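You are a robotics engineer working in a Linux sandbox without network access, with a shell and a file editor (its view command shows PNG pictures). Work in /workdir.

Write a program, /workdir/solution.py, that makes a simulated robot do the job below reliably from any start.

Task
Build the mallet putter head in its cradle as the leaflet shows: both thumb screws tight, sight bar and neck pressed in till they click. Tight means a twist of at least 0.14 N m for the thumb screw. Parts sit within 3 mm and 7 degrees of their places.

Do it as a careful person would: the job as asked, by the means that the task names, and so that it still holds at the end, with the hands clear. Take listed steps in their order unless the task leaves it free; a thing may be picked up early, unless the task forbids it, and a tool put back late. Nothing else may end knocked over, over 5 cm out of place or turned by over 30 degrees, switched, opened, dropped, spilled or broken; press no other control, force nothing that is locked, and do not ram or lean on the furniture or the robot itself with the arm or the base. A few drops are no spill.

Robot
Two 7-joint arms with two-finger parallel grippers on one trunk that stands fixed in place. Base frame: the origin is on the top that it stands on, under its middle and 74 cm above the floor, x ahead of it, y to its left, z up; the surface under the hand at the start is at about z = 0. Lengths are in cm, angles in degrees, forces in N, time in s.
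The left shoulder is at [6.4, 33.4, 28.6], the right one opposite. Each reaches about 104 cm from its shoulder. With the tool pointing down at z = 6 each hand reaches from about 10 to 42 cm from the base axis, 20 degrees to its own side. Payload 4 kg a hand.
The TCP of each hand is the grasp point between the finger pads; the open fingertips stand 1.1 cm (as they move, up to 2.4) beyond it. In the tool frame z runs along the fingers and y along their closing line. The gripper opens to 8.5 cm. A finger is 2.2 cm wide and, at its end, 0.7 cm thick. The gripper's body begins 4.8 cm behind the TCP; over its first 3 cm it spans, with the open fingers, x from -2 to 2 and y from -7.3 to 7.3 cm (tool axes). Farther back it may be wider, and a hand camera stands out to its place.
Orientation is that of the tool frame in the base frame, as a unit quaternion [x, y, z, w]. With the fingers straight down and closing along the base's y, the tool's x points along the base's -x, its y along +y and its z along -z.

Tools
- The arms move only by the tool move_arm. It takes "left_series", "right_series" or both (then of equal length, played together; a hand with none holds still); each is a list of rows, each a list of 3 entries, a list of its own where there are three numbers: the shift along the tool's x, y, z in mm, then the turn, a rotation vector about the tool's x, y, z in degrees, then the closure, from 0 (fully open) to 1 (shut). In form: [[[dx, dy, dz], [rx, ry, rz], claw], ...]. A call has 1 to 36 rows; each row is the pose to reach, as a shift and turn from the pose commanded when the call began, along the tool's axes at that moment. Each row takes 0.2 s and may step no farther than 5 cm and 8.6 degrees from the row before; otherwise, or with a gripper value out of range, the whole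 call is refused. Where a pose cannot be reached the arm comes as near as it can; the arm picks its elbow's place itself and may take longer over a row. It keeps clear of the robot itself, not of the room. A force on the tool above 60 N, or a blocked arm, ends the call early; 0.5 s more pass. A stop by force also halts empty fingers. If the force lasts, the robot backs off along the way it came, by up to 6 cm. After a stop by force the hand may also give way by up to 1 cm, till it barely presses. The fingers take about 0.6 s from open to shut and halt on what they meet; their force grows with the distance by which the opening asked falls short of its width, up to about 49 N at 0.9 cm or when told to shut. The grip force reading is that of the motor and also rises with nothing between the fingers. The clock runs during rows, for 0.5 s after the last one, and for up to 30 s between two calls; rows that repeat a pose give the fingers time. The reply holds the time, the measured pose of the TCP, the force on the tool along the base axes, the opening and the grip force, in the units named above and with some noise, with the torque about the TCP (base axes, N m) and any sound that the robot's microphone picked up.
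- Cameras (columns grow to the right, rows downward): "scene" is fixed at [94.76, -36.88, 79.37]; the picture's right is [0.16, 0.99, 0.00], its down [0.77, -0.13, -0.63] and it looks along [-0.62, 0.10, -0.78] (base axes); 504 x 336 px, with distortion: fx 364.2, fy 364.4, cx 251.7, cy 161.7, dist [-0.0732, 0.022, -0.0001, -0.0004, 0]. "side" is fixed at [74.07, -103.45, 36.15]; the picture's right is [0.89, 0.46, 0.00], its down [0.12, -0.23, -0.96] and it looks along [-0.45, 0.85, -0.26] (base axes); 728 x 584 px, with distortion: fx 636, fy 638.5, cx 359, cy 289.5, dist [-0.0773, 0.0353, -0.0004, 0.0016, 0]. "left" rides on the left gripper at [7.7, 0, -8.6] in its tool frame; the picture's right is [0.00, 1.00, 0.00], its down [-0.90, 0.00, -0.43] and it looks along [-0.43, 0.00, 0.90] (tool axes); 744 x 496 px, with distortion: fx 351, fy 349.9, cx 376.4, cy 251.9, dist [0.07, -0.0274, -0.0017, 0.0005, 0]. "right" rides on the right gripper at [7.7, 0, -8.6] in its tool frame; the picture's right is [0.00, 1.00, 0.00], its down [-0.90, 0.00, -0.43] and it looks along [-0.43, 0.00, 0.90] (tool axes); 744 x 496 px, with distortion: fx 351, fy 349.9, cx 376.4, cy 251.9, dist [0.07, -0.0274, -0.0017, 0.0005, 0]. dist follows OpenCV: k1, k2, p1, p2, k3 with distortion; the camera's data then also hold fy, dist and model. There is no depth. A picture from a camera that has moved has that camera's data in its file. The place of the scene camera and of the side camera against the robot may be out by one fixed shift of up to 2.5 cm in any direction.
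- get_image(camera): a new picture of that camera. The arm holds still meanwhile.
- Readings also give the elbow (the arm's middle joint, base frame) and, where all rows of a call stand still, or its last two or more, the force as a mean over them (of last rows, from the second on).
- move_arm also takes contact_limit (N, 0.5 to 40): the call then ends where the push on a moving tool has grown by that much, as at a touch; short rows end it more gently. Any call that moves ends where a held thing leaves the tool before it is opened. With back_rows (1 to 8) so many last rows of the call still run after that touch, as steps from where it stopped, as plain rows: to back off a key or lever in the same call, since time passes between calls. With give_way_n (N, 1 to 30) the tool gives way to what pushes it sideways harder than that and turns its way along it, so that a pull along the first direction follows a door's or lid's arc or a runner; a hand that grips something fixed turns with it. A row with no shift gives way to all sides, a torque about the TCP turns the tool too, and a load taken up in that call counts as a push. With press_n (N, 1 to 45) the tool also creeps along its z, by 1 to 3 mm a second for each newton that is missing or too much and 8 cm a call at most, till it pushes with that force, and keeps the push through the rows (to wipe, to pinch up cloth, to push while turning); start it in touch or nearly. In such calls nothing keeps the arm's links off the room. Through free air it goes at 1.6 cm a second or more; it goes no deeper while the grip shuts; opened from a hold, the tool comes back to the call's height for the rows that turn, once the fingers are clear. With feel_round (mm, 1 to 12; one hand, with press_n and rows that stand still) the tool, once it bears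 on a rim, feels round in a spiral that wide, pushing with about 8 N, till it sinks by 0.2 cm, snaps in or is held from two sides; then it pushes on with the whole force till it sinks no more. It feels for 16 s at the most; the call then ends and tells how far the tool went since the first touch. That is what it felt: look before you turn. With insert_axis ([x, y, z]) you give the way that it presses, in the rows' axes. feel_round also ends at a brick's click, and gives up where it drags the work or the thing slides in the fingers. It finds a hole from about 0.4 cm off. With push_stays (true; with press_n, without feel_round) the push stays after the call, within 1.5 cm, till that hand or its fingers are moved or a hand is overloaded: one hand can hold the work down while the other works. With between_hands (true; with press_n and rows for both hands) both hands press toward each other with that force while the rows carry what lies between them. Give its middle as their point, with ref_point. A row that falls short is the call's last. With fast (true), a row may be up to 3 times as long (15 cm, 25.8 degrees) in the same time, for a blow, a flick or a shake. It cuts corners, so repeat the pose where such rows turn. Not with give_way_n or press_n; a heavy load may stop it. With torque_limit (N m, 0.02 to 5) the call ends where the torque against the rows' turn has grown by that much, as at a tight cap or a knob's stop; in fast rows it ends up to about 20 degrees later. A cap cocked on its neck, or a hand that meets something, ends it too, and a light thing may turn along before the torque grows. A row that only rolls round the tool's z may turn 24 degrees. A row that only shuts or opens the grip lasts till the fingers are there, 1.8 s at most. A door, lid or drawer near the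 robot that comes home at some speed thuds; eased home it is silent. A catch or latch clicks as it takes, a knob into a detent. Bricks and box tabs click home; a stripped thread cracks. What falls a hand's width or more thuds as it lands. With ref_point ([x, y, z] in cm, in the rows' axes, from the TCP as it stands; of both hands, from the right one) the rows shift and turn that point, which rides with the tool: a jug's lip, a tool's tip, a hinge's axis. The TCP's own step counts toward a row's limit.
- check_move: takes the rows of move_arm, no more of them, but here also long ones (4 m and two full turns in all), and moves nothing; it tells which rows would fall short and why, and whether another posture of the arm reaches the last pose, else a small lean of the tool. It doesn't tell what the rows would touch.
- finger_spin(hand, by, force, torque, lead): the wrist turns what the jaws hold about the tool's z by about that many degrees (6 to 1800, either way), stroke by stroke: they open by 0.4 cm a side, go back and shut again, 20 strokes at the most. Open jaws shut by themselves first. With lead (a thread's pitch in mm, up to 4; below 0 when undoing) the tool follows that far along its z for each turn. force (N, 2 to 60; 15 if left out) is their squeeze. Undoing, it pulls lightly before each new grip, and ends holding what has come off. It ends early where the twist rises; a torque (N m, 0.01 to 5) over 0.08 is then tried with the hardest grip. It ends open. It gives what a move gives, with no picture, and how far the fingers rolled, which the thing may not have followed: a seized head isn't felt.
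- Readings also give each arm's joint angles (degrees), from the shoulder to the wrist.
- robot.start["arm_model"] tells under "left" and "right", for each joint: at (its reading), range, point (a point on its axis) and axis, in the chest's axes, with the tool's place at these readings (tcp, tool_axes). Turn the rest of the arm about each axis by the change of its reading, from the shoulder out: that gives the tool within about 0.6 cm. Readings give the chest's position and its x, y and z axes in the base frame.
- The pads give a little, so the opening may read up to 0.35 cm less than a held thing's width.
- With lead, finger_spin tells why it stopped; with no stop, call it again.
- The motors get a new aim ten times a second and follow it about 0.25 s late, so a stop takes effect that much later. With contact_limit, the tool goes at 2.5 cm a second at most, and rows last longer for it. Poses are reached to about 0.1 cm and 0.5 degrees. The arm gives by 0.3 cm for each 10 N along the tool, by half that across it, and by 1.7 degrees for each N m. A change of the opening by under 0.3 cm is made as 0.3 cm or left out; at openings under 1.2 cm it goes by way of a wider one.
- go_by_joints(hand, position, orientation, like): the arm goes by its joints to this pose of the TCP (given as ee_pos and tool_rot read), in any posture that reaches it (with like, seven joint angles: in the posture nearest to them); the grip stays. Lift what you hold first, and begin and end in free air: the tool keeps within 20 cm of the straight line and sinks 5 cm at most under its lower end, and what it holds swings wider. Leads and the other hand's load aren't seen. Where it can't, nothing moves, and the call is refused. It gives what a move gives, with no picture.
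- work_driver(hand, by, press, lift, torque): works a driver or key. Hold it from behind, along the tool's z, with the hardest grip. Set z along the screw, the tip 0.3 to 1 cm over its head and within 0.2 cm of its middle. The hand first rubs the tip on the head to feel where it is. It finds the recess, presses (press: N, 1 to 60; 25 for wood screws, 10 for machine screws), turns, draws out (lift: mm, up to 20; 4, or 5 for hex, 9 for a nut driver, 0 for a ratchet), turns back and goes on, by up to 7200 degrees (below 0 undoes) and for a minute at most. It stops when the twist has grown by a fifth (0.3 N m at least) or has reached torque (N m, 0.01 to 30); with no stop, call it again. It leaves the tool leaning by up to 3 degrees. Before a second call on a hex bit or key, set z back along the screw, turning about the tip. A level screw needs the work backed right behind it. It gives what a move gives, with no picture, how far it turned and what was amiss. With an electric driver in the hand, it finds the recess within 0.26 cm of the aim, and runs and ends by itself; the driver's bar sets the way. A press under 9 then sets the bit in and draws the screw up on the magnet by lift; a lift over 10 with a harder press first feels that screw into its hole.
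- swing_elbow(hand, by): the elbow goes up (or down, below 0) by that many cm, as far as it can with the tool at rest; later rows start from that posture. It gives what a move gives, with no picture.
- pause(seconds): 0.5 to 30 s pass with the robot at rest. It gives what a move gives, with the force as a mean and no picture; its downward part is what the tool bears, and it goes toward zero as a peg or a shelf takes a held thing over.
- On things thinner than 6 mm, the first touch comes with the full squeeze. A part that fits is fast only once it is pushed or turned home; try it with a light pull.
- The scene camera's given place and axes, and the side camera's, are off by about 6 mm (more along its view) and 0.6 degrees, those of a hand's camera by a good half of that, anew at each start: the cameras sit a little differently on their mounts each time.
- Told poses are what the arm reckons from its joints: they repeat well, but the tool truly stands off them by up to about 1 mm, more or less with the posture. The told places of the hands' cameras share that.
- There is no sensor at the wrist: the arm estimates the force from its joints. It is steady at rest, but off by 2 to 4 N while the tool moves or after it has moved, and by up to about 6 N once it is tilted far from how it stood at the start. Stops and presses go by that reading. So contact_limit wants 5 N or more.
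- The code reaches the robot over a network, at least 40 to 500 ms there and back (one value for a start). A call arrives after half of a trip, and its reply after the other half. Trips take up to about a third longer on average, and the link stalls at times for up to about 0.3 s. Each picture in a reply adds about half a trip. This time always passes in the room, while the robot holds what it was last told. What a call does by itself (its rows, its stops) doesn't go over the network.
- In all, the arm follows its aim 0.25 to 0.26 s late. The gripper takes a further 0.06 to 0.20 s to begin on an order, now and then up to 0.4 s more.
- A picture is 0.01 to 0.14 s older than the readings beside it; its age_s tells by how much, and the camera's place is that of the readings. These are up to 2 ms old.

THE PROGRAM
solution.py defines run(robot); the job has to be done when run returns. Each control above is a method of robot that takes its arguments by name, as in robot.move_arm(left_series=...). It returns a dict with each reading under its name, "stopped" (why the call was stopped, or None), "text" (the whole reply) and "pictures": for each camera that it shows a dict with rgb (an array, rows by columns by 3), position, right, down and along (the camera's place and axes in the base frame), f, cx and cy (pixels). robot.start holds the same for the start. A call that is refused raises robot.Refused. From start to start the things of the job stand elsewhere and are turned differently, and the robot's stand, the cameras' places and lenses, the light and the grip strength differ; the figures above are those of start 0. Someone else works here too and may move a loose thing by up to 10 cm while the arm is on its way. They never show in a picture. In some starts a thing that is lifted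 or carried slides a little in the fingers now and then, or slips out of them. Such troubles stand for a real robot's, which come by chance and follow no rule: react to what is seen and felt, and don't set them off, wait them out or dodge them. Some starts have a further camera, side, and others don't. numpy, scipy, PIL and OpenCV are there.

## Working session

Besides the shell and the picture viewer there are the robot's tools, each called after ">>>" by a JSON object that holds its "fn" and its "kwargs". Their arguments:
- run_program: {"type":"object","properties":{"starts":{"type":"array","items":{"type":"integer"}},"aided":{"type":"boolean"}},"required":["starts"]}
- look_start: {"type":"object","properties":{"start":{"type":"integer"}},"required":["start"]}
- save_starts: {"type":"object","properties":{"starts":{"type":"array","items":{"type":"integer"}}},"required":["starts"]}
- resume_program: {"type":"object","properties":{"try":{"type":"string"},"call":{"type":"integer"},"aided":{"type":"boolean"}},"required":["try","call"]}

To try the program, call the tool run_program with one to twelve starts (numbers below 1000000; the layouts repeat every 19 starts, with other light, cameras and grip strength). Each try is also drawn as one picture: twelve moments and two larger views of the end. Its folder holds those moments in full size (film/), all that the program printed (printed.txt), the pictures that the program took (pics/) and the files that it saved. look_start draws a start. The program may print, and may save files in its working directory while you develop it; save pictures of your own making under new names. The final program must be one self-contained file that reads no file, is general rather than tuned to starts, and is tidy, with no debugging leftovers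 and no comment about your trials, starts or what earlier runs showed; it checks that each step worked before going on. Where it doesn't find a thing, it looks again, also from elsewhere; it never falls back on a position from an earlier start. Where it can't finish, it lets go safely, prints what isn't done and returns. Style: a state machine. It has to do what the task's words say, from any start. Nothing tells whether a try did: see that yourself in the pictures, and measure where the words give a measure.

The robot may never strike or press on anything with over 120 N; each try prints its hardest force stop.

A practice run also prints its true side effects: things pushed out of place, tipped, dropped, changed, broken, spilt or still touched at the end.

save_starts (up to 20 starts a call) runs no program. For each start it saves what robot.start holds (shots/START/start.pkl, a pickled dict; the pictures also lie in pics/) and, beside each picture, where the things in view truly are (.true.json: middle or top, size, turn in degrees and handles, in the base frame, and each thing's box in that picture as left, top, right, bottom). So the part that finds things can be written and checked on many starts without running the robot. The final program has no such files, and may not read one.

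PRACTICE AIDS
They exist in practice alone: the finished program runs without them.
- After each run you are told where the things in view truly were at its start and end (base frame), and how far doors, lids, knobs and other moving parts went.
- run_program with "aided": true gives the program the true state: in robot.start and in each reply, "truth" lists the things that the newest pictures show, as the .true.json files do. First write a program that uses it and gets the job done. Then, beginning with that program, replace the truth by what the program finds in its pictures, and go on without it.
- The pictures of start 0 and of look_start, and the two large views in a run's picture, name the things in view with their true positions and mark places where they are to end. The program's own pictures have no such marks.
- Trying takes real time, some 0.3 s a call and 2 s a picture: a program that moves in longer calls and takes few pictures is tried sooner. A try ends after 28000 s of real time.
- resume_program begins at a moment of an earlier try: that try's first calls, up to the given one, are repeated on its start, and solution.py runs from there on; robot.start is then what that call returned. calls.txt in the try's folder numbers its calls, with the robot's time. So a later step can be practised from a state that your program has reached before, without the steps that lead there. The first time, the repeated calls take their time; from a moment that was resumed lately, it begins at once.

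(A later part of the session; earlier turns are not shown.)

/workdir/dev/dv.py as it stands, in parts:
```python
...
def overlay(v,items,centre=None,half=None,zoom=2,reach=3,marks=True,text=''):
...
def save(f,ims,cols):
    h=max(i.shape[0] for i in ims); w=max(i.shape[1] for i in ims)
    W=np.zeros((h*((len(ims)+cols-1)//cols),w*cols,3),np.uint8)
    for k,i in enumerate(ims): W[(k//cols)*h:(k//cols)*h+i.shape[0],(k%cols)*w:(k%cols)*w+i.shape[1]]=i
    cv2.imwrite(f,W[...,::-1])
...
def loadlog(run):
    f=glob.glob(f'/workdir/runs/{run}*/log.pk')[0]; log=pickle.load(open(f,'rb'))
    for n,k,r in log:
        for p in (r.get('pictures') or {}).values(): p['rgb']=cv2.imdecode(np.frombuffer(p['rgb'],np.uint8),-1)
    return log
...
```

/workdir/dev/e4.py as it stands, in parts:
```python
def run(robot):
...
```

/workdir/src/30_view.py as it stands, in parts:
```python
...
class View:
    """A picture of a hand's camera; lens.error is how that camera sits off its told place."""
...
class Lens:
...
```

>>> {"fn": "run_program", "kwargs": {"starts": [19,20,21,22,23,24,26,27,30,31], "aided": true}}

```text
start 19: the program ran to its end; ended at 30 s after 17 calls; force stops 0; side effects: none; picture: runs/008_start19/film.png
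truly, at the start (base frame, cm): mallet body middle [18.6, -18.5, 1.3], turned 90.0 degrees; face insert middle [48.1, -28.7, 1.3], turned -45.0 degrees; brass weight middle [34.7, -22.2, 1.9], turned 34.0 degrees; brass weight middle [29.2, -23.6, 2.7], turned 97.0 degrees; red weight middle [67.2, -38.6, 1.1], turned 92.0 degrees; red weight middle [38.9, -12.2, 1.1], turned -117.0 degrees; crown plate middle [25.8, 9.2, 1.2], turned 137.0 degrees; thumb screw middle [34.8, -31.6, 1.0], turned -32.0 degrees; thumb screw middle [31.7, -37.8, 1.0], turned -50.0 degrees; sight bar middle [34.7, -52.6, 0.5], turned 68.0 degrees; putter neck middle [23.3, -38.2, 1.1], turned 163.0 degrees; leaflet middle [61.2, -6.2, 13.3], turned -32.0 degrees; crown rest middle [22.0, 5.0, 0.5], turned -59.0 degrees; parts block middle [48.9, -35.1, 0.7], turned -45.0 degrees
truly, at the end (base frame, cm): mallet body middle [18.6, -18.5, 1.3], turned 90.0 degrees; face insert middle [48.1, -28.7, 1.3], turned -45.0 degrees; brass weight middle [34.7, -22.2, 1.9], turned 34.0 degrees; brass weight middle [29.2, -23.6, 2.7], turned 97.0 degrees; red weight middle [67.2, -38.6, 1.1], turned 92.0 degrees; red weight middle [38.9, -12.2, 1.1], turned -117.0 degrees; crown plate middle [25.8, 9.2, 1.2], turned 137.0 degrees; thumb screw middle [34.8, -31.6, 1.0], turned -32.0 degrees; thumb screw middle [31.7, -37.8, 1.0], turned -50.0 degrees; sight bar middle [34.7, -52.6, 0.5], turned 68.0 degrees; putter neck middle [23.3, -38.2, 1.1], turned 163.0 degrees; leaflet middle [61.2, -6.2, 13.3], turned -32.0 degrees; crown rest middle [22.0, 5.0, 0.5], turned -59.0 degrees; ferrules carton middle [33.2, 40.3, 2.8], turned -48.0 degrees
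left (31, -25, 31, 0, 0, 0) rows 21 t 5.4 None err [0.1  0.27] q [ 40.   1.  15. 106.   0.  74.   0.] dq [-4.  0. -4.  0.  0. -0. -0.]
right (31, 25, 31, 0, 0, 0) rows 27 t 7.1 None err [0.08 0.39] q [ 20.   1.  -5. 105.  -0.  74.   1.] dq [-0. -0. -0. -0. -0.  0.  0.]
right (33, -25, 30, 0, -12, 0) rows 9 t 3.4 None err [0.08 0.51] q [ -8.   4.  19. 105.  -2.  60.   2.] dq [-1.  0. -1. -0.  0.  1. -0.]
right (44, 12, 30, 0, -22, 0) rows 10 t 3.0 None err [0.17 0.16] q [14. 20.  2. 88. -1. 50.  1.] dq [-0.  0. -1.  0.  0. -0. -1.]
  swing 1.1 s [14. 19.  2. 88. -1. 50.  1.] None 
right (31, -60, 31, 0, 0, 0) rows 18 t 5.0 None err [0.28 0.41] q [-28.   0.  33. 106.  -0.  74.   1.] dq [-1.  0. -1. -0.  0. -0.  0.]
no way left (33, 25, 30, 0, -12, 0)
no way left (30, 5, 30, 0, 0, 40)
no way left (28, -10, 30, 0, 0, 70)
no way left (44, -12, 30, 0, -22, 0)
left (34, -35, 30, 0, -22, 0) rows 4 t 1.5 None err [0.17 0.73] q [ 48.   7.  15. 105.  -3.  47.   3.] dq [ 4.  0.  5. -1. -1.  1.  0.]
  swing 1.1 s [ 48.   7.  15. 105.  -3.  47.   3.] None time: 29.6 left_ee_pos: [43.47, 6.97, 30.01] left_tool_rot: [0.938, -0.292, 0.18, 0.056] left_force: [2.6, -0.6, 0.4] left_ft_torque: [0.17, 0.4, -0.2
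calls 17 real 26 s, of which robot 26 s

start 20: the program ran to its end; ended at 39 s after 19 calls; force stops 0; side effects: none; picture: runs/008_start20/film.png
truly, at the start (base frame, cm): mallet body middle [30.7, 15.5, 1.3], turned -97.0 degrees; face insert middle [29.6, -20.6, 1.3], turned -91.0 degrees; brass weight middle [13.2, -15.0, 1.1], turned -172.0 degrees; brass weight middle [26.7, -8.8, 1.7], turned 14.0 degrees; red weight middle [35.2, -21.2, 1.1], turned -132.0 degrees; red weight middle [20.5, -10.6, 2.7], turned 93.0 degrees; crown plate middle [37.8, 38.7, 0.4], turned -127.0 degrees; thumb screw middle [13.9, 8.8, 1.0], turned -89.0 degrees; thumb screw middle [37.0, -8.7, 1.0], turned 134.0 degrees; sight bar middle [32.5, -42.3, 0.5], turned -169.0 degrees; putter neck middle [6.8, -14.9, 1.1], turned -21.0 degrees; leaflet middle [52.8, 2.4, 13.3], turned -82.0 degrees; parts block middle [25.5, -25.6, 0.7], turned -91.0 degrees; masking tape middle [65.0, -48.0, 1.3], turned -90.0 degrees; crown rest middle [27.9, 29.5, 0.5], turned -90.0 degrees; ferrules carton middle [67.0, 40.0, 2.8], turned -93.0 degrees
truly, at the end (base frame, cm): mallet body middle [30.7, 15.5, 1.3], turned -97.0 degrees; face insert middle [29.6, -20.6, 1.3], turned -91.0 degrees; brass weight middle [13.2, -15.0, 1.1], turned -172.0 degrees; brass weight middle [26.7, -8.8, 1.7], turned 14.0 degrees; red weight middle [35.2, -21.2, 1.1], turned -132.0 degrees; red weight middle [20.5, -10.6, 2.7], turned 93.0 degrees; crown plate middle [37.8, 38.7, 0.4], turned -127.0 degrees; thumb screw middle [13.9, 8.8, 1.0], turned -89.0 degrees; thumb screw middle [37.0, -8.7, 1.0], turned 134.0 degrees; sight bar middle [32.5, -42.3, 0.5], turned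 -169.0 degrees; putter neck middle [6.8, -14.9, 1.1], turned -21.0 degrees; leaflet middle [52.8, 2.4, 13.3], turned -82.0 degrees; ferrules carton middle [67.0, 40.0, 2.8], turned -93.0 degrees; mug middle [53.0, -68.0, 4.8], turned -50.0 degrees; lead tape carton middle [66.0, 55.0, 2.8], turned -86.0 degrees; crown rest middle [27.9, 29.5, 0.5], turned -90.0 degrees
left (31, -25, 31, 0, 0, 0) rows 21 t 6.0 None err [0.08 0.29] q [  6.   2. -19. 105.   1.  74.  -0.] dq [ 0. -0.  0.  0.  0. -0.  0.]
right (31, 25, 31, 0, 0, 0) rows 21 t 6.8 None err [0.11 0.33] q [ -6.   2. -31. 104.   1.  74.  -1.] dq [ 1. -0.  1.  0. -0. -0.  0.]
right (33, -25, 30, 0, -12, 0) rows 9 t 4.1 None err [0.09 0.25] q [-30.   5.  -6. 104.   1.  59.  -0.] dq [ 1.  0.  1. -0. -0.  0.  0.]
no way right (44, 12, 30, 0, -22, 0)
right (34, 35, 30, 0, -22, 0) rows 12 t 4.1 None err [0.13 0.22] q [  4.   9. -36. 105.   9.  46.  -8.] dq [-2.  0. -2.  0.  1. -0. -1.]
  swing 1.9 s [  4.   9. -36. 105.   9.  46.  -8.] None 
right (31, -60, 31, 0, 0, 0) rows 18 t 5.3 None err [0.3  0.27] q [-47.   1.  13. 105.   0.  74.   1.] dq [ 3. -0.  3. -0.  0.  0.  0.]
left (33, 25, 30, 0, -12, 0) rows 9 t 2.7 None err [0.05 0.22] q [-20.   4.   6. 104.  -1.  59.   1.] dq [ 0.  0.  1. -0. -0.  0.  0.]
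left (44, -12, 30, 0, -22, 0) rows 10 t 3.6 None err [0.21 0.5 ] q [ 6. 20. -9. 88.  5. 51. -4.] dq [ 1.  0.  1. -0.  1.  0. -1.]
  swing 1.8 s [ 6. 20. -9. 88.  5. 50. -4.] None time: 38.6 left_ee_pos: [60.35, 21.34, 29.91] left_tool_rot: [0.976, -0.102, 0.189, 0.017] left_force: [0.5, 3.5, -0.2] left_ft_torque: [-0.54, 0.01, 
calls 19 real 34 s, of which robot 34 s

start 21: the program ran to its end; ended at 36 s after 19 calls; force stops 0; side effects: none; picture: runs/008_start21/film.png
truly, at the start (base frame, cm): mallet body middle [14.5, -12.7, 1.3], turned -121.0 degrees; face insert middle [32.4, -42.1, 1.3], turned -87.0 degrees; brass weight middle [27.8, -10.2, 1.1], turned 24.0 degrees; brass weight middle [18.7, -43.5, 1.1], turned 75.0 degrees; red weight middle [36.7, -30.0, 1.1], turned 86.0 degrees; red weight middle [18.6, -25.7, 1.1], turned -71.0 degrees; crown plate middle [34.1, 24.1, 1.0], turned 151.0 degrees; thumb screw middle [36.6, -33.9, 1.0], turned -1.0 degrees; thumb screw middle [38.5, -9.8, 1.0], turned 149.0 degrees; sight bar middle [26.7, -25.2, 2.1], turned 11.0 degrees; putter neck middle [40.0, -21.3, 1.1], turned 139.0 degrees; leaflet middle [56.4, -22.6, 13.3], turned -95.0 degrees; crown rest middle [32.9, 14.5, 0.5], turned -90.0 degrees; parts block middle [28.6, -47.2, 0.7], turned -87.0 degrees; masking tape middle [70.0, -63.0, 1.3], turned -90.0 degrees; mug middle [58.0, -83.0, 4.8], turned -50.0 degrees
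truly, at the end (base frame, cm): mallet body middle [14.5, -12.7, 1.3], turned -121.0 degrees; face insert middle [32.4, -42.1, 1.3], turned -87.0 degrees; brass weight middle [27.8, -10.2, 1.1], turned 24.0 degrees; brass weight middle [18.7, -43.5, 1.1], turned 75.0 degrees; red weight middle [36.7, -30.0, 1.1], turned 86.0 degrees; red weight middle [18.6, -25.7, 1.1], turned -71.0 degrees; crown plate middle [34.1, 24.1, 1.0], turned 151.0 degrees; thumb screw middle [36.6, -33.9, 1.0], turned -1.0 degrees; thumb screw middle [38.5, -9.8, 1.0], turned 149.0 degrees; sight bar middle [26.7, -25.2, 2.1], turned 11.0 degrees; putter neck middle [40.0, -21.3, 1.1], turned 139.0 degrees; ferrules carton middle [72.0, 25.0, 2.8], turned -93.0 degrees; parts block middle [28.6, -47.2, 0.7], turned -87.0 degrees; lead tape carton middle [71.0, 40.0, 2.8], turned -86.0 degrees; crown rest middle [32.9, 14.5, 0.5], turned -90.0 degrees
left (31, -25, 31, 0, 0, 0) rows 21 t 5.4 None err [0.12 0.23] q [ 50.   0.  26. 106.  -0.  74.   1.] dq [-2.  0. -2.  0. -0. -0.  0.]
right (31, 25, 31, 0, 0, 0) rows 27 t 6.9 None err [0.07 0.23] q [ 32.   1.   8. 105.   0.  74.   0.] dq [-2. -0. -2.  0.  0. -0. -0.]
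right (33, -25, 30, 0, -12, 0) rows 9 t 3.4 None err [0.09 0.31] q [  4.   4.  31. 105.  -3.  59.   3.] dq [-1. -0. -2. -0.  1.  0. -1.]
no way right (44, 12, 30, 0, -22, 0)
right (34, 35, 30, 0, -22, 0) rows 12 t 4.0 None err [0.25 0.27] q [ 40.   6.   6. 105.  -2.  46.   2.] dq [ 3. -0.  4.  0. -1.  0.  1.]
  swing 1.2 s [ 40.   6.   6. 105.  -2.  46.   2.] None 
right (31, -60, 31, 0, 0, 0) rows 18 t 4.2 None err [0.26 0.15] q [-13.  -1.  48. 106.   1.  74.   0.] dq [-3. -1. -4.  0.  0. -0. -0.]
left (33, 25, 30, 0, -12, 0) rows 9 t 3.2 None err [0.16 0.25] q [ 24.   5.  53. 106.  -5.  60.   6.] dq [ 2.  0.  2. -0.  0.  0. -0.]
left (44, -12, 30, 0, -22, 0) rows 10 t 3.6 None err [0.2  0.27] q [ 36.  21.  35.  90. -18.  52.  15.] dq [-1. -0. -1.  0.  0. -1. -0.]
  swing 1.9 s [22. 19. 15. 89. -8. 50.  6.] None time: 35.7 left_ee_pos: [60.32, 21.59, 30.0] left_tool_rot: [0.976, -0.102, 0.192, 0.02] left_force: [-0.5, 0.7, 0.8] left_ft_torque: [-0.09, 0.07, 0.
calls 19 real 30 s, of which robot 30 s

start 22: the program ran to its end; ended at 34 s after 19 calls; force stops 0; side effects: none; picture: runs/008_start22/film.png
truly, at the start (base frame, cm): mallet body middle [21.9, 2.7, 1.3], turned 111.0 degrees; face insert middle [38.1, -32.8, 1.3], turned -101.0 degrees; brass weight middle [25.0, -12.3, 2.7], turned -99.0 degrees; brass weight middle [38.7, -18.0, 1.1], turned -29.0 degrees; red weight middle [16.0, -38.0, 1.1], turned -138.0 degrees; red weight middle [19.4, -8.5, 1.1], turned -117.0 degrees; crown plate middle [39.2, 38.4, 0.4], turned 0.0 degrees; thumb screw middle [39.6, -6.8, 1.0], turned -51.0 degrees; thumb screw middle [32.7, -18.7, 0.8], turned -5.0 degrees; sight bar middle [27.0, -18.7, 1.4], turned -115.0 degrees; putter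 neck middle [9.3, -15.2, 1.1], turned -46.0 degrees; leaflet middle [56.4, -20.7, 13.3], turned -90.0 degrees; parts block middle [33.2, -36.9, 0.7], turned -101.0 degrees; masking tape middle [70.0, -53.0, 1.3], turned -90.0 degrees; mug middle [58.0, -73.0, 4.8], turned -50.0 degrees; crown rest middle [32.9, 24.5, 0.5], turned -90.0 degrees
truly, at the end (base frame, cm): mallet body middle [21.9, 2.7, 1.3], turned 111.0 degrees; face insert middle [38.1, -32.8, 1.3], turned -101.0 degrees; brass weight middle [25.0, -12.3, 2.7], turned -99.0 degrees; brass weight middle [38.7, -18.0, 1.1], turned -29.0 degrees; red weight middle [16.0, -38.0, 1.1], turned -138.0 degrees; red weight middle [19.4, -8.5, 1.1], turned -117.0 degrees; crown plate middle [39.2, 38.4, 0.4], turned 0.0 degrees; thumb screw middle [39.6, -6.8, 1.0], turned -51.0 degrees; thumb screw middle [32.7, -18.7, 0.8], turned -5.0 degrees; sight bar middle [27.0, -18.7, 1.4], turned -115.0 degrees; putter neck middle [9.3, -15.2, 1.1], turned -46.0 degrees; ferrules carton middle [72.0, 35.0, 2.8], turned -93.0 degrees; parts block middle [33.2, -36.9, 0.7], turned -101.0 degrees; crown rest middle [32.9, 24.5, 0.5], turned -90.0 degrees; lead tape carton middle [71.0, 50.0, 2.8], turned -86.0 degrees
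left (31, -25, 31, 0, 0, 0) rows 21 t 5.3 None err [0.09 0.35] q [ 22.   1.  -3. 105.  -0.  74.   1.] dq [-2.  0. -2. -0. -0.  0.  0.]
right (31, 25, 31, 0, 0, 0) rows 27 t 6.7 None err [0.09 0.29] q [ 45.   0.  20. 106.   0.  74.   0.] dq [-4.  0. -4. -0.  0. -0. -0.]
right (33, -25, 30, 0, -12, 0) rows 9 t 3.2 None err [0.09 0.14] q [ 20.   5.  50. 106.  -5.  59.   6.] dq [ 3.  0.  3.  0. -1. -0.  1.]
no way right (44, 12, 30, 0, -22, 0)
right (34, 35, 30, 0, -22, 0) rows 12 t 4.0 None err [0.26 0.52] q [ 53.   6.  21. 106.  -4.  46.   4.] dq [ 0. -0.  1. -0. -0.  0.  0.]
  swing 1.0 s [ 53.   6.  21. 106.  -4.  46.   4.] None 
right (31, -60, 31, 0, 0, 0) rows 18 t 5.0 None err [0.26 0.36] q [ -0.  -1.  60. 106.   0.  74.   0.] dq [-6.  0. -6. -0. -0. -0.  0.]
left (33, 25, 30, 0, -12, 0) rows 9 t 3.1 None err [0.2 0.3] q [ -5.   4.  21. 105.  -2.  59.   2.] dq [-1. -0. -1. -0.  1.  0. -1.]
left (44, -12, 30, 0, -22, 0) rows 10 t 3.5 None err [0.19 0.44] q [17. 19.  7. 88. -4. 51.  3.] dq [ 1. -0.  2. -0. -1.  0.  1.]
  swing 0.9 s [17. 19.  7. 88. -4. 51.  3.] None time: 34.3 left_ee_pos: [60.35, 21.67, 30.04] left_tool_rot: [0.977, -0.099, 0.189, 0.019] left_force: [-1.2, 1.7, 1.1] left_ft_torque: [-0.24, -0.01,
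calls 19 real 31 s, of which robot 31 s

start 23: the program ran to its end; ended at 29 s after 15 calls; force stops 0; side effects: none; picture: runs/008_start23/film.png
truly, at the start (base frame, cm): mallet body middle [13.7, -17.8, 1.3], turned -96.0 degrees; face insert middle [54.1, -32.4, 1.3], turned -54.0 degrees; brass weight middle [25.0, -5.7, 1.1], turned 156.0 degrees; brass weight middle [65.8, -35.8, 1.1], turned 149.0 degrees; red weight middle [51.4, -53.4, 1.1], turned -162.0 degrees; red weight middle [40.1, -40.1, 1.1], turned -14.0 degrees; crown plate middle [14.6, 14.5, 1.1], turned 99.0 degrees; thumb screw middle [31.6, -9.1, 1.0], turned 106.0 degrees; thumb screw middle [28.8, -25.9, 1.0], turned -66.0 degrees; sight bar middle [33.8, -37.7, 0.5], turned -31.0 degrees; putter neck middle [21.2, -29.4, 1.1], turned 25.0 degrees; leaflet middle [51.8, -2.8, 13.3], turned -49.0 degrees; parts block middle [53.9, -38.8, 0.7], turned -54.0 degrees
truly, at the end (base frame, cm): mallet body middle [13.7, -17.8, 1.3], turned -96.0 degrees; face insert middle [54.1, -32.4, 1.3], turned -54.0 degrees; brass weight middle [25.0, -5.7, 1.1], turned 156.0 degrees; brass weight middle [65.8, -35.8, 1.1], turned 149.0 degrees; red weight middle [51.4, -53.4, 1.1], turned -162.0 degrees; red weight middle [40.1, -40.1, 1.1], turned -14.0 degrees; crown plate middle [14.6, 14.5, 1.1], turned 99.0 degrees; thumb screw middle [31.6, -9.1, 1.0], turned 106.0 degrees; thumb screw middle [28.8, -25.9, 1.0], turned -66.0 degrees; sight bar middle [33.8, -37.7, 0.5], turned -31.0 degrees; putter neck middle [21.2, -29.4, 1.1], turned 25.0 degrees; ferrules carton middle [33.2, 40.3, 2.8], turned -48.0 degrees; leaflet middle [51.8, -2.8, 13.3], turned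 -49.0 degrees; crown rest middle [13.0, 5.2, 0.5], turned -45.0 degrees; lead tape carton middle [21.9, 50.2, 2.8], turned -41.0 degrees
left (31, -25, 31, 0, 0, 0) rows 21 t 5.6 None err [0.11 0.13] q [ 38.   1.  14. 105.  -0.  74.   0.] dq [-5.  0. -5. -0.  0. -0. -0.]
right (31, 25, 31, 0, 0, 0) rows 27 t 7.0 None err [0.08 0.12] q [ 16.   2.  -9. 105.   0.  74.  -0.] dq [ 0.  0.  0. -0.  0.  0. -0.]
right (33, -25, 30, 0, -12, 0) rows 9 t 3.5 None err [0.15 0.36] q [-11.   4.  15. 105.  -2.  59.   2.] dq [-0.  0. -0.  0.  0. -0. -0.]
right (44, 12, 30, 0, -22, 0) rows 10 t 3.7 None err [0.19 0.21] q [11. 19. -1. 88.  1. 50. -0.] dq [-0. -0. -0.  0.  0.  0.  0.]
  swing 1.2 s [11. 19. -1. 88.  1. 50. -0.] None 
right (31, -60, 31, 0, 0, 0) rows 18 t 5.0 None err [0.19 0.34] q [-31.   0.  30. 106.  -0.  74.   0.] dq [-0. -0. -0.  0. -0. -0. -0.]
no way left (33, 25, 30, 0, -12, 0)
no way left (30, 5, 30, 0, 0, 40)
no way left (28, -10, 30, 0, 0, 70)
no way left (44, -12, 30, 0, -22, 0)
no way left (34, -35, 30, 0, -22, 0)
  swing 1.1 s [ 38.   1.  14. 105.  -0.  74.   0.] None time: 28.8 left_ee_pos: [34.06, 19.81, 31.01] left_tool_rot: [0.976, -0.217, 0.0, -0.001] left_force: [1.2, -0.3, 0.8] left_ft_torque: [-0.03, 0.07, 0
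calls 15 real 27 s, of which robot 27 s

start 24: the program ran to its end; ended at 30 s after 17 calls; force stops 0; side effects: none; picture: runs/008_start24/film.png
truly, at the start (base frame, cm): mallet body middle [17.1, -4.3, 1.3], turned 57.0 degrees; face insert middle [46.0, -26.6, 1.3], turned -39.0 degrees; brass weight middle [53.6, -21.4, 1.1], turned 22.0 degrees; brass weight middle [55.6, -26.5, 1.1], turned -95.0 degrees; red weight middle [44.2, -46.6, 1.1], turned 21.0 degrees; red weight middle [42.6, -14.6, 1.1], turned 121.0 degrees; crown plate middle [0.4, 19.1, 1.2], turned 0.0 degrees; thumb screw middle [30.0, -1.7, 1.0], turned 70.0 degrees; thumb screw middle [39.7, -22.3, 1.0], turned 130.0 degrees; sight bar middle [29.3, -38.3, 0.5], turned -157.0 degrees; putter neck middle [53.1, -33.6, 4.3], turned -39.0 degrees; leaflet middle [41.5, 6.4, 13.3], turned -43.0 degrees; parts block middle [47.4, -32.9, 0.7], turned -39.0 degrees
truly, at the end (base frame, cm): mallet body middle [17.1, -4.3, 1.3], turned 57.0 degrees; face insert middle [46.0, -26.6, 1.3], turned -39.0 degrees; brass weight middle [53.6, -21.4, 1.1], turned 22.0 degrees; brass weight middle [55.6, -26.5, 1.1], turned -95.0 degrees; red weight middle [44.2, -46.6, 1.1], turned 21.0 degrees; red weight middle [42.6, -14.6, 1.1], turned 121.0 degrees; crown plate middle [0.4, 19.1, 1.2], turned 0.0 degrees; thumb screw middle [30.0, -1.7, 1.0], turned 70.0 degrees; thumb screw middle [39.7, -22.3, 1.0], turned 130.0 degrees; sight bar middle [29.3, -38.3, 0.5], turned -157.0 degrees; putter neck middle [53.1, -33.6, 4.3], turned -39.0 degrees; leaflet middle [41.5, 6.4, 13.3], turned -43.0 degrees
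left (31, -25, 31, 0, 0, 0) rows 21 t 5.4 None err [0.06 0.24] q [ 36.   1.  12. 105.   0.  74.   0.] dq [-3. -0. -4. -0.  0.  0. -0.]
right (31, 25, 31, 0, 0, 0) rows 27 t 7.0 None err [0.07 0.45] q [ 10.   2. -15. 104.   0.  74.   0.] dq [ 1.  0.  1. -0. -0.  0.  0.]
right (33, -25, 30, 0, -12, 0) rows 9 t 3.4 None err [0.11 0.2 ] q [-16.   4.  10. 105.  -1.  59.   1.] dq [ 0. -0.  0. -0.  0.  0. -0.]
right (44, 12, 30, 0, -22, 0) rows 10 t 3.6 None err [0.34 0.23] q [ 8. 20. -6. 88.  3. 50. -2.] dq [-0. -0.  0.  0. -0. -0.  0.]
  swing 1.2 s [ 8. 20. -6. 88.  3. 50. -2.] None 
right (31, -60, 31, 0, 0, 0) rows 18 t 4.2 None err [0.16 0.43] q [-35.   0.  26. 106.  -0.  74.   1.] dq [ 0. -0.  1.  0. -0. -0.  1.]
no way left (33, 25, 30, 0, -12, 0)
no way left (30, 5, 30, 0, 0, 40)
no way left (28, -10, 30, 0, 0, 70)
no way left (44, -12, 30, 0, -22, 0)
left (34, -35, 30, 0, -22, 0) rows 4 t 1.7 None err [0.08 0.25] q [ 40.   7.   6. 105.  -1.  46.   2.] dq [-1.  0. -1. -0.  0.  0.  0.]
  swing 1.2 s [ 40.   6.   6. 105.  -1.  46.   2.] None time: 29.6 left_ee_pos: [43.37, 6.77, 29.95] left_tool_rot: [0.935, -0.297, 0.182, 0.057] left_force: [2.0, -0.1, -2.7] left_ft_torque: [-0.07, 0.09, 
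calls 17 real 25 s, of which robot 25 s

start 26: the program ran to its end; ended at 35 s after 19 calls; force stops 0; side effects: none; picture: runs/008_start26/film.png
truly, at the start (base frame, cm): mallet body middle [12.8, -16.7, 1.3], turned -54.0 degrees; face insert middle [35.1, -50.9, 1.3], turned -91.0 degrees; brass weight middle [24.9, -31.5, 2.7], turned -99.0 degrees; brass weight middle [25.3, -27.7, 2.7], turned 99.0 degrees; red weight middle [41.2, -52.1, 1.1], turned 48.0 degrees; red weight middle [30.6, -27.7, 1.9], turned 47.0 degrees; crown plate middle [32.3, 8.2, 1.1], turned 148.0 degrees; thumb screw middle [13.5, -34.5, 1.0], turned 96.0 degrees; thumb screw middle [19.9, -34.6, 1.0], turned 76.0 degrees; sight bar middle [17.8, -50.6, 0.5], turned 141.0 degrees; putter neck middle [39.1, -38.2, 1.1], turned 121.0 degrees; leaflet middle [58.2, -21.1, 13.3], turned -78.0 degrees; parts block middle [31.0, -55.8, 0.7], turned -91.0 degrees; ferrules carton middle [72.0, 15.0, 2.8], turned -93.0 degrees; crown rest middle [27.6, 0.9, 0.5], turned -107.0 degrees; mug middle [58.0, -93.0, 4.8], turned -50.0 degrees
truly, at the end (base frame, cm): mallet body middle [12.8, -16.7, 1.3], turned -54.0 degrees; face insert middle [35.1, -50.9, 1.3], turned -91.0 degrees; brass weight middle [24.9, -31.5, 2.7], turned -99.0 degrees; brass weight middle [25.3, -27.7, 2.7], turned 99.0 degrees; red weight middle [41.2, -52.1, 1.1], turned 48.0 degrees; red weight middle [30.6, -27.7, 1.9], turned 47.0 degrees; crown plate middle [32.3, 8.2, 1.1], turned 148.0 degrees; thumb screw middle [13.5, -34.5, 1.0], turned 96.0 degrees; thumb screw middle [19.9, -34.6, 1.0], turned 76.0 degrees; sight bar middle [17.8, -50.6, 0.5], turned 141.0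 degrees; putter neck middle [39.1, -38.2, 1.1], turned 121.0 degrees; ferrules carton middle [72.0, 15.0, 2.8], turned -93.0 degrees; lead tape carton middle [71.0, 30.0, 2.8], turned -86.0 degrees; parts block middle [31.0, -55.8, 0.7], turned -91.0 degrees
left (31, -25, 31, 0, 0, 0) rows 21 t 5.4 None err [0.04 0.45] q [ 31.   1.   7. 105.  -0.  74.   1.] dq [-3. -0. -3.  0. -0. -0.  1.]
right (31, 25, 31, 0, 0, 0) rows 27 t 7.0 None err [0.08 0.24] q [ -0.   2. -26. 104.   1.  74.  -0.] dq [ 3. -0.  3.  0. -0.  0.  0.]
right (33, -25, 30, 0, -12, 0) rows 9 t 3.3 None err [0.16 0.38] q [-25.   5.  -0. 104.   0.  59.   0.] dq [ 1.  0.  1. -0.  0.  0. -0.]
right (44, 12, 30, 0, -22, 0) rows 10 t 3.5 None err [0.27 0.48] q [ -1.  21. -18.  88.   9.  51.  -7.] dq [-2.  0. -2. -0.  1.  0. -1.]
  swing 1.1 s [ -1.  21. -18.  88.   9.  51.  -7.] None 
right (31, -60, 31, 0, 0, 0) rows 18 t 5.0 None err [0.1 0.3] q [-46.   1.  15. 105.  -0.  74.   0.] dq [ 2. -0.  3. -0.  0. -0.  0.]
left (33, 25, 30, 0, -12, 0) rows 9 t 2.8 None err [0.1  0.46] q [  3.   4.  30. 105.  -2.  59.   3.] dq [-2.  0. -2. -0.  1.  0. -1.]
left (44, -12, 30, 0, -22, 0) rows 10 t 3.6 None err [0.15 0.28] q [24. 20. 17. 89. -9. 51.  8.] dq [ 2. -0.  3.  0. -2.  0.  1.]
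  swing 1.0 s [24. 20. 17. 89. -9. 51.  8.] None time: 34.5 left_ee_pos: [60.42, 21.46, 30.12] left_tool_rot: [0.976, -0.103, 0.191, 0.022] left_force: [0.2, 0.6, -1.1] left_ft_torque: [-0.02, -0.08,
calls 19 real 28 s, of which robot 28 s

start 27: the program ran to its end; ended at 38 s after 19 calls; force stops 0; side effects: none; picture: runs/008_start27/film.png
truly, at the start (base frame, cm): mallet body middle [20.5, 10.5, 1.3], turned -79.0 degrees; face insert middle [32.3, -30.2, 1.3], turned -91.0 degrees; brass weight middle [19.9, -1.7, 1.1], turned 109.0 degrees; brass weight middle [22.4, -18.1, 0.9], turned -118.0 degrees; red weight middle [22.4, -13.8, 0.9], turned 176.0 degrees; red weight middle [21.3, -8.6, 0.9], turned 68.0 degrees; crown plate middle [34.6, 22.8, 1.2], turned 73.0 degrees; thumb screw middle [32.3, 1.8, 1.0], turned -88.0 degrees; thumb screw middle [9.0, -25.9, 1.0], turned 41.0 degrees; sight bar middle [15.4, -21.7, 0.5], turned -143.0 degrees; putter neck middle [43.1, -27.7, 1.1], turned 136.0 degrees; leaflet middle [58.5, -11.8, 13.3], turned -84.0 degrees; crown rest middle [39.5, 21.1, 0.5], turned -108.0 degrees; masking tape middle [70.0, -53.0, 1.3], turned -90.0 degrees; parts block middle [28.2, -35.2, 0.7], turned -91.0 degrees; mug middle [58.0, -73.0, 4.8], turned -50.0 degrees
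truly, at the end (base frame, cm): mallet body middle [20.5, 10.5, 1.3], turned -79.0 degrees; face insert middle [32.3, -30.2, 1.3], turned -91.0 degrees; brass weight middle [19.9, -1.7, 1.1], turned 109.0 degrees; brass weight middle [22.4, -18.1, 0.9], turned -118.0 degrees; red weight middle [22.4, -13.8, 0.9], turned 176.0 degrees; red weight middle [21.3, -8.6, 0.9], turned 68.0 degrees; crown plate middle [34.6, 22.8, 1.2], turned 73.0 degrees; thumb screw middle [32.3, 1.8, 1.0], turned -88.0 degrees; thumb screw middle [9.0, -25.9, 1.0], turned 41.0 degrees; sight bar middle [15.4, -21.7, 0.5], turned -143.0 degrees; putter neck middle [43.1, -27.7, 1.1], turned 136.0 degrees; ferrules carton middle [72.0, 35.0, 2.8], turned -93.0 degrees; crown rest middle [39.5, 21.1, 0.5], turned -108.0 degrees; parts block middle [28.2, -35.2, 0.7], turned -91.0 degrees; leaflet middle [58.5, -11.8, 13.3], turned -84.0 degrees; lead tape carton middle [71.0, 50.0, 2.8], turned -86.0 degrees
left (31, -25, 31, 0, 0, 0) rows 21 t 5.7 None err [0.09 0.21] q [ 25.   1.   1. 105.  -0.  74.   0.] dq [-2.  0. -2. -0. -0.  0.  0.]
right (31, 25, 31, 0, 0, 0) rows 27 t 7.6 None err [0.06 0.24] q [ 40.   1.  16. 105.  -0.  74.   1.] dq [-4.  0. -4. -0.  0.  0.  0.]
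right (33, -25, 30, 0, -12, 0) rows 9 t 3.9 None err [0.11 0.33] q [ 15.   5.  45. 106.  -5.  59.   6.] dq [ 2.  0.  3. -0. -1.  0.  1.]
right (44, 12, 30, 0, -22, 0) rows 10 t 4.0 None err [0.26 0.33] q [ 31.  20.  28.  89. -14.  51.  12.] dq [-0.  0. -0. -0. -0. -0. -0.]
  swing 1.4 s [ 31.  20.  28.  89. -14.  51.  12.] None 
right (31, -60, 31, 0, 0, 0) rows 18 t 5.1 None err [0.18 0.28] q [ -4.  -1.  56. 106.   1.  74.  -0.] dq [-2. -0. -3. -0.  0.  0. -1.]
left (33, 25, 30, 0, -12, 0) rows 9 t 3.4 None err [0.18 0.41] q [ -2.   4.  24. 105.  -2.  59.   3.] dq [-1. -0. -1. -0.  0.  0. -0.]
left (44, -12, 30, 0, -22, 0) rows 10 t 3.9 None err [0.29 0.48] q [19. 20. 11. 88. -5. 50.  4.] dq [ 2.  0.  2.  0. -1.  0.  1.]
  swing 1.4 s [19. 20. 11. 88. -5. 50.  4.] None time: 38.2 left_ee_pos: [60.46, 21.76, 29.96] left_tool_rot: [0.977, -0.099, 0.19, 0.018] left_force: [2.1, -1.4, -3.0] left_ft_torque: [0.21, 0.12, -
calls 19 real 30 s, of which robot 30 s

start 30: the program ran to its end; ended at 29 s after 15 calls; force stops 0; side effects: none; picture: runs/008_start30/film.png
truly, at the start (base frame, cm): mallet body middle [27.9, -6.9, 1.3], turned 105.0 degrees; face insert middle [51.2, -31.9, 1.3], turned -37.0 degrees; brass weight middle [41.5, -27.4, 1.9], turned 118.0 degrees; brass weight middle [41.4, -45.2, 1.1], turned -26.0 degrees; red weight middle [44.8, -18.7, 1.1], turned -157.0 degrees; red weight middle [24.5, -24.8, 1.1], turned 109.0 degrees; crown plate middle [6.5, -15.5, 0.4], turned 146.0 degrees; thumb screw middle [25.8, -31.6, 1.0], turned 174.0 degrees; thumb screw middle [62.3, -19.7, 1.0], turned 102.0 degrees; sight bar middle [28.1, -39.0, 0.5], turned -138.0 degrees; putter neck middle [40.0, -51.7, 1.1], turned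 -173.0 degrees; leaflet middle [49.1, 3.8, 13.3], turned -46.0 degrees; parts block middle [52.8, -38.1, 0.7], turned -37.0 degrees
truly, at the end (base frame, cm): mallet body middle [27.9, -6.9, 1.3], turned 105.0 degrees; face insert middle [51.2, -31.9, 1.3], turned -37.0 degrees; brass weight middle [41.5, -27.4, 1.9], turned 118.0 degrees; brass weight middle [41.4, -45.2, 1.1], turned -26.0 degrees; red weight middle [44.8, -18.7, 1.1], turned -157.0 degrees; red weight middle [24.5, -24.8, 1.1], turned 109.0 degrees; crown plate middle [6.5, -15.5, 0.4], turned 146.0 degrees; thumb screw middle [25.8, -31.6, 1.0], turned 174.0 degrees; thumb screw middle [62.3, -19.7, 1.0], turned 102.0 degrees; sight bar middle [28.1, -39.0, 0.5], turned -138.0 degrees; putter neck middle [40.0, -51.7, 1.1], turned -173.0 degrees; leaflet middle [49.1, 3.8, 13.3], turned -46.0 degrees; crown rest middle [13.0, 5.2, 0.5], turned -45.0 degrees; ferrules carton middle [33.2, 40.3, 2.8], turned -48.0 degrees
no way left (31, -25, 31, 0, 0, 0)
right (31, 25, 31, 0, 0, 0) rows 27 t 7.1 None err [0.12 0.31] q [ 10.   1. -15. 104.   0.  74.  -0.] dq [ 1. -0.  1. -0. -0.  0.  0.]
right (33, -25, 30, 0, -12, 0) rows 9 t 3.1 None err [0.29 0.58] q [-16.   5.  10. 105.  -2.  59.   2.] dq [-0.  0.  0.  0. -1.  0.  0.]
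right (44, 12, 30, 0, -22, 0) rows 10 t 3.9 None err [0.19 0.38] q [ 8. 20. -6. 88.  3. 50. -3.] dq [ 0.  0.  0.  0.  0. -0. -1.]
  swing 1.5 s [ 8. 20. -5. 88.  3. 50. -3.] None 
right (31, -60, 31, 0, 0, 0) rows 18 t 4.4 None err [0.21 0.28] q [-35.   1.  26. 105.  -0.  74.   1.] dq [ 0.  0.  0. -0. -0.  0.  1.]
no way left (33, 25, 30, 0, -12, 0)
no way left (30, 5, 30, 0, 0, 40)
no way left (28, -10, 30, 0, 0, 70)
no way left (44, -12, 30, 0, -22, 0)
left (34, -35, 30, 0, -22, 0) rows 20 t 5.7 None err [0.05 0.2 ] q [ 40.   6.   6. 105.  -1.  46.   1.] dq [-2.  0. -3. -0.  1.  0. -1.]
  swing 1.5 s [ 40.   7.   6. 105.  -1.  46.   1.] None time: 29.3 left_ee_pos: [43.41, 6.88, 30.02] left_tool_rot: [0.937, -0.294, 0.181, 0.056] left_force: [0.7, 0.0, 3.1] left_ft_torque: [0.3, 0.36, -0.0
calls 15 real 27 s, of which robot 26 s

start 31: the program ran to its end; ended at 39 s after 19 calls; force stops 0; side effects: none; picture: runs/008_start31/film.png
truly, at the start (base frame, cm): mallet body middle [22.6, -4.7, 1.3], turned -106.0 degrees; face insert middle [40.0, -41.1, 1.3], turned -123.0 degrees; brass weight middle [26.5, -23.2, 1.7], turned 82.0 degrees; brass weight middle [16.0, -31.9, 1.1], turned 3.0 degrees; red weight middle [19.4, -37.8, 1.1], turned 176.0 degrees; red weight middle [32.5, -9.6, 1.1], turned 78.0 degrees; crown plate middle [40.9, 20.1, 1.0], turned 49.0 degrees; thumb screw middle [42.0, -22.2, 1.0], turned 103.0 degrees; thumb screw middle [41.9, -28.4, 1.0], turned -73.0 degrees; sight bar middle [33.9, -16.1, 2.1], turned 48.0 degrees; putter neck middle [15.1, -20.3, 1.1], turned 159.0 degrees; leaflet middle [56.9, -16.6, 13.3], turned -92.0 degrees; parts block middle [34.0, -43.1, 0.7], turned -123.0 degrees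; crown rest middle [32.9, 14.5, 0.5], turned -90.0 degrees; ferrules carton middle [72.0, 25.0, 2.8], turned -93.0 degrees
truly, at the end (base frame, cm): mallet body middle [22.6, -4.7, 1.3], turned -106.0 degrees; face insert middle [40.0, -41.1, 1.3], turned -123.0 degrees; brass weight middle [26.5, -23.2, 1.7], turned 82.0 degrees; brass weight middle [16.0, -31.9, 1.1], turned 3.0 degrees; red weight middle [19.4, -37.8, 1.1], turned 176.0 degrees; red weight middle [32.5, -9.6, 1.1], turned 78.0 degrees; crown plate middle [40.9, 20.1, 1.0], turned 49.0 degrees; thumb screw middle [42.0, -22.2, 1.0], turned 103.0 degrees; thumb screw middle [41.9, -28.4, 1.0], turned -73.0 degrees; sight bar middle [33.9, -16.1, 2.1], turned 48.0 degrees; putter neck middle [15.1, -20.3, 1.1], turned 159.0 degrees; ferrules carton middle [72.0, 25.0, 2.8], turned -93.0 degrees; lead tape carton middle [71.0, 40.0, 2.8], turned -86.0 degrees; parts block middle [34.0, -43.1, 0.7], turned -123.0 degrees; crown rest middle [32.9, 14.5, 0.5], turned -90.0 degrees; leaflet middle [56.9, -16.6, 13.3], turned -92.0 degrees
left (31, -25, 31, 0, 0, 0) rows 21 t 5.9 None err [0.1  0.37] q [ 36.   1.  12. 105.  -1.  74.   1.] dq [-4.  0. -3. -0. -0.  0.  0.]
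right (31, 25, 31, 0, 0, 0) rows 27 t 7.8 None err [0.13 0.34] q [ 14.   1. -10. 104.   0.  74.   0.] dq [-0.  0.  0. -0. -0.  0.  0.]
right (33, -25, 30, 0, -12, 0) rows 9 t 3.9 None err [0.08 0.57] q [-12.   4.  14. 105.  -2.  59.   2.] dq [-0. -0. -0.  0. -0. -0. -0.]
no way right (44, 12, 30, 0, -22, 0)
right (34, 35, 30, 0, -22, 0) rows 12 t 4.8 None err [0.27 0.24] q [ 21.   7. -15. 105.   3.  46.  -2.] dq [-0. -0. -0.  0. -0.  0.  0.]
  swing 1.7 s [ 21.   7. -15. 105.   3.  46.  -2.] None 
right (31, -60, 31, 0, 0, 0) rows 18 t 4.5 None err [0.16 0.28] q [-30.   0.  31. 106.  -0.  74.   1.] dq [-1.  0. -0.  0. -0.  0.  0.]
left (33, 25, 30, 0, -12, 0) rows 9 t 2.8 None err [0.13 0.24] q [  7.   4.  35. 105.  -3.  59.   4.] dq [-2. -0. -2. -0.  0.  0. -0.]
left (44, -12, 30, 0, -22, 0) rows 10 t 4.1 None err [0.06 0.21] q [ 29.  20.  24.  89. -13.  51.  10.] dq [ 4.  0.  6.  0. -3.  0.  3.]
  swing 1.7 s [ 29.  20.  24.  89. -13.  51.  10.] None time: 39.2 left_ee_pos: [60.41, 21.48, 30.05] left_tool_rot: [0.976, -0.103, 0.19, 0.02] left_force: [-0.2, 0.2, 0.1] left_ft_torque: [-0.08, 0.32, 0.
calls 19 real 33 s, of which robot 32 s
```

```bash
cd /workdir && cat > dev/sv.py <<'E'
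import sys; sys.path.insert(0,'/workdir/dev')
from dv import *
def survey_views(run):
    log=loadlog(run); lens={'left':Lens(),'right':Lens()}; vs=[]
    for n,k,r in log:
        for c,p in (r.get('pictures') or {}).items():
            if c in lens: v=View(p,lens[c],8.5); v.name=f'{run[4:]} {c} {len(vs)}'; v.side=c; vs.append(v)
    return vs
if __name__=='__main__':
    ims=[]
    for r in sys.argv[1:]:
        vs=survey_views(r); ims+=[overlay(v,[],zoom=.85) for v in vs[2:8]]
    save('tmp/a.png',ims,3)
E
python3 dev/sv.py 008_start20 008_start27
```

```text
(no output)
```

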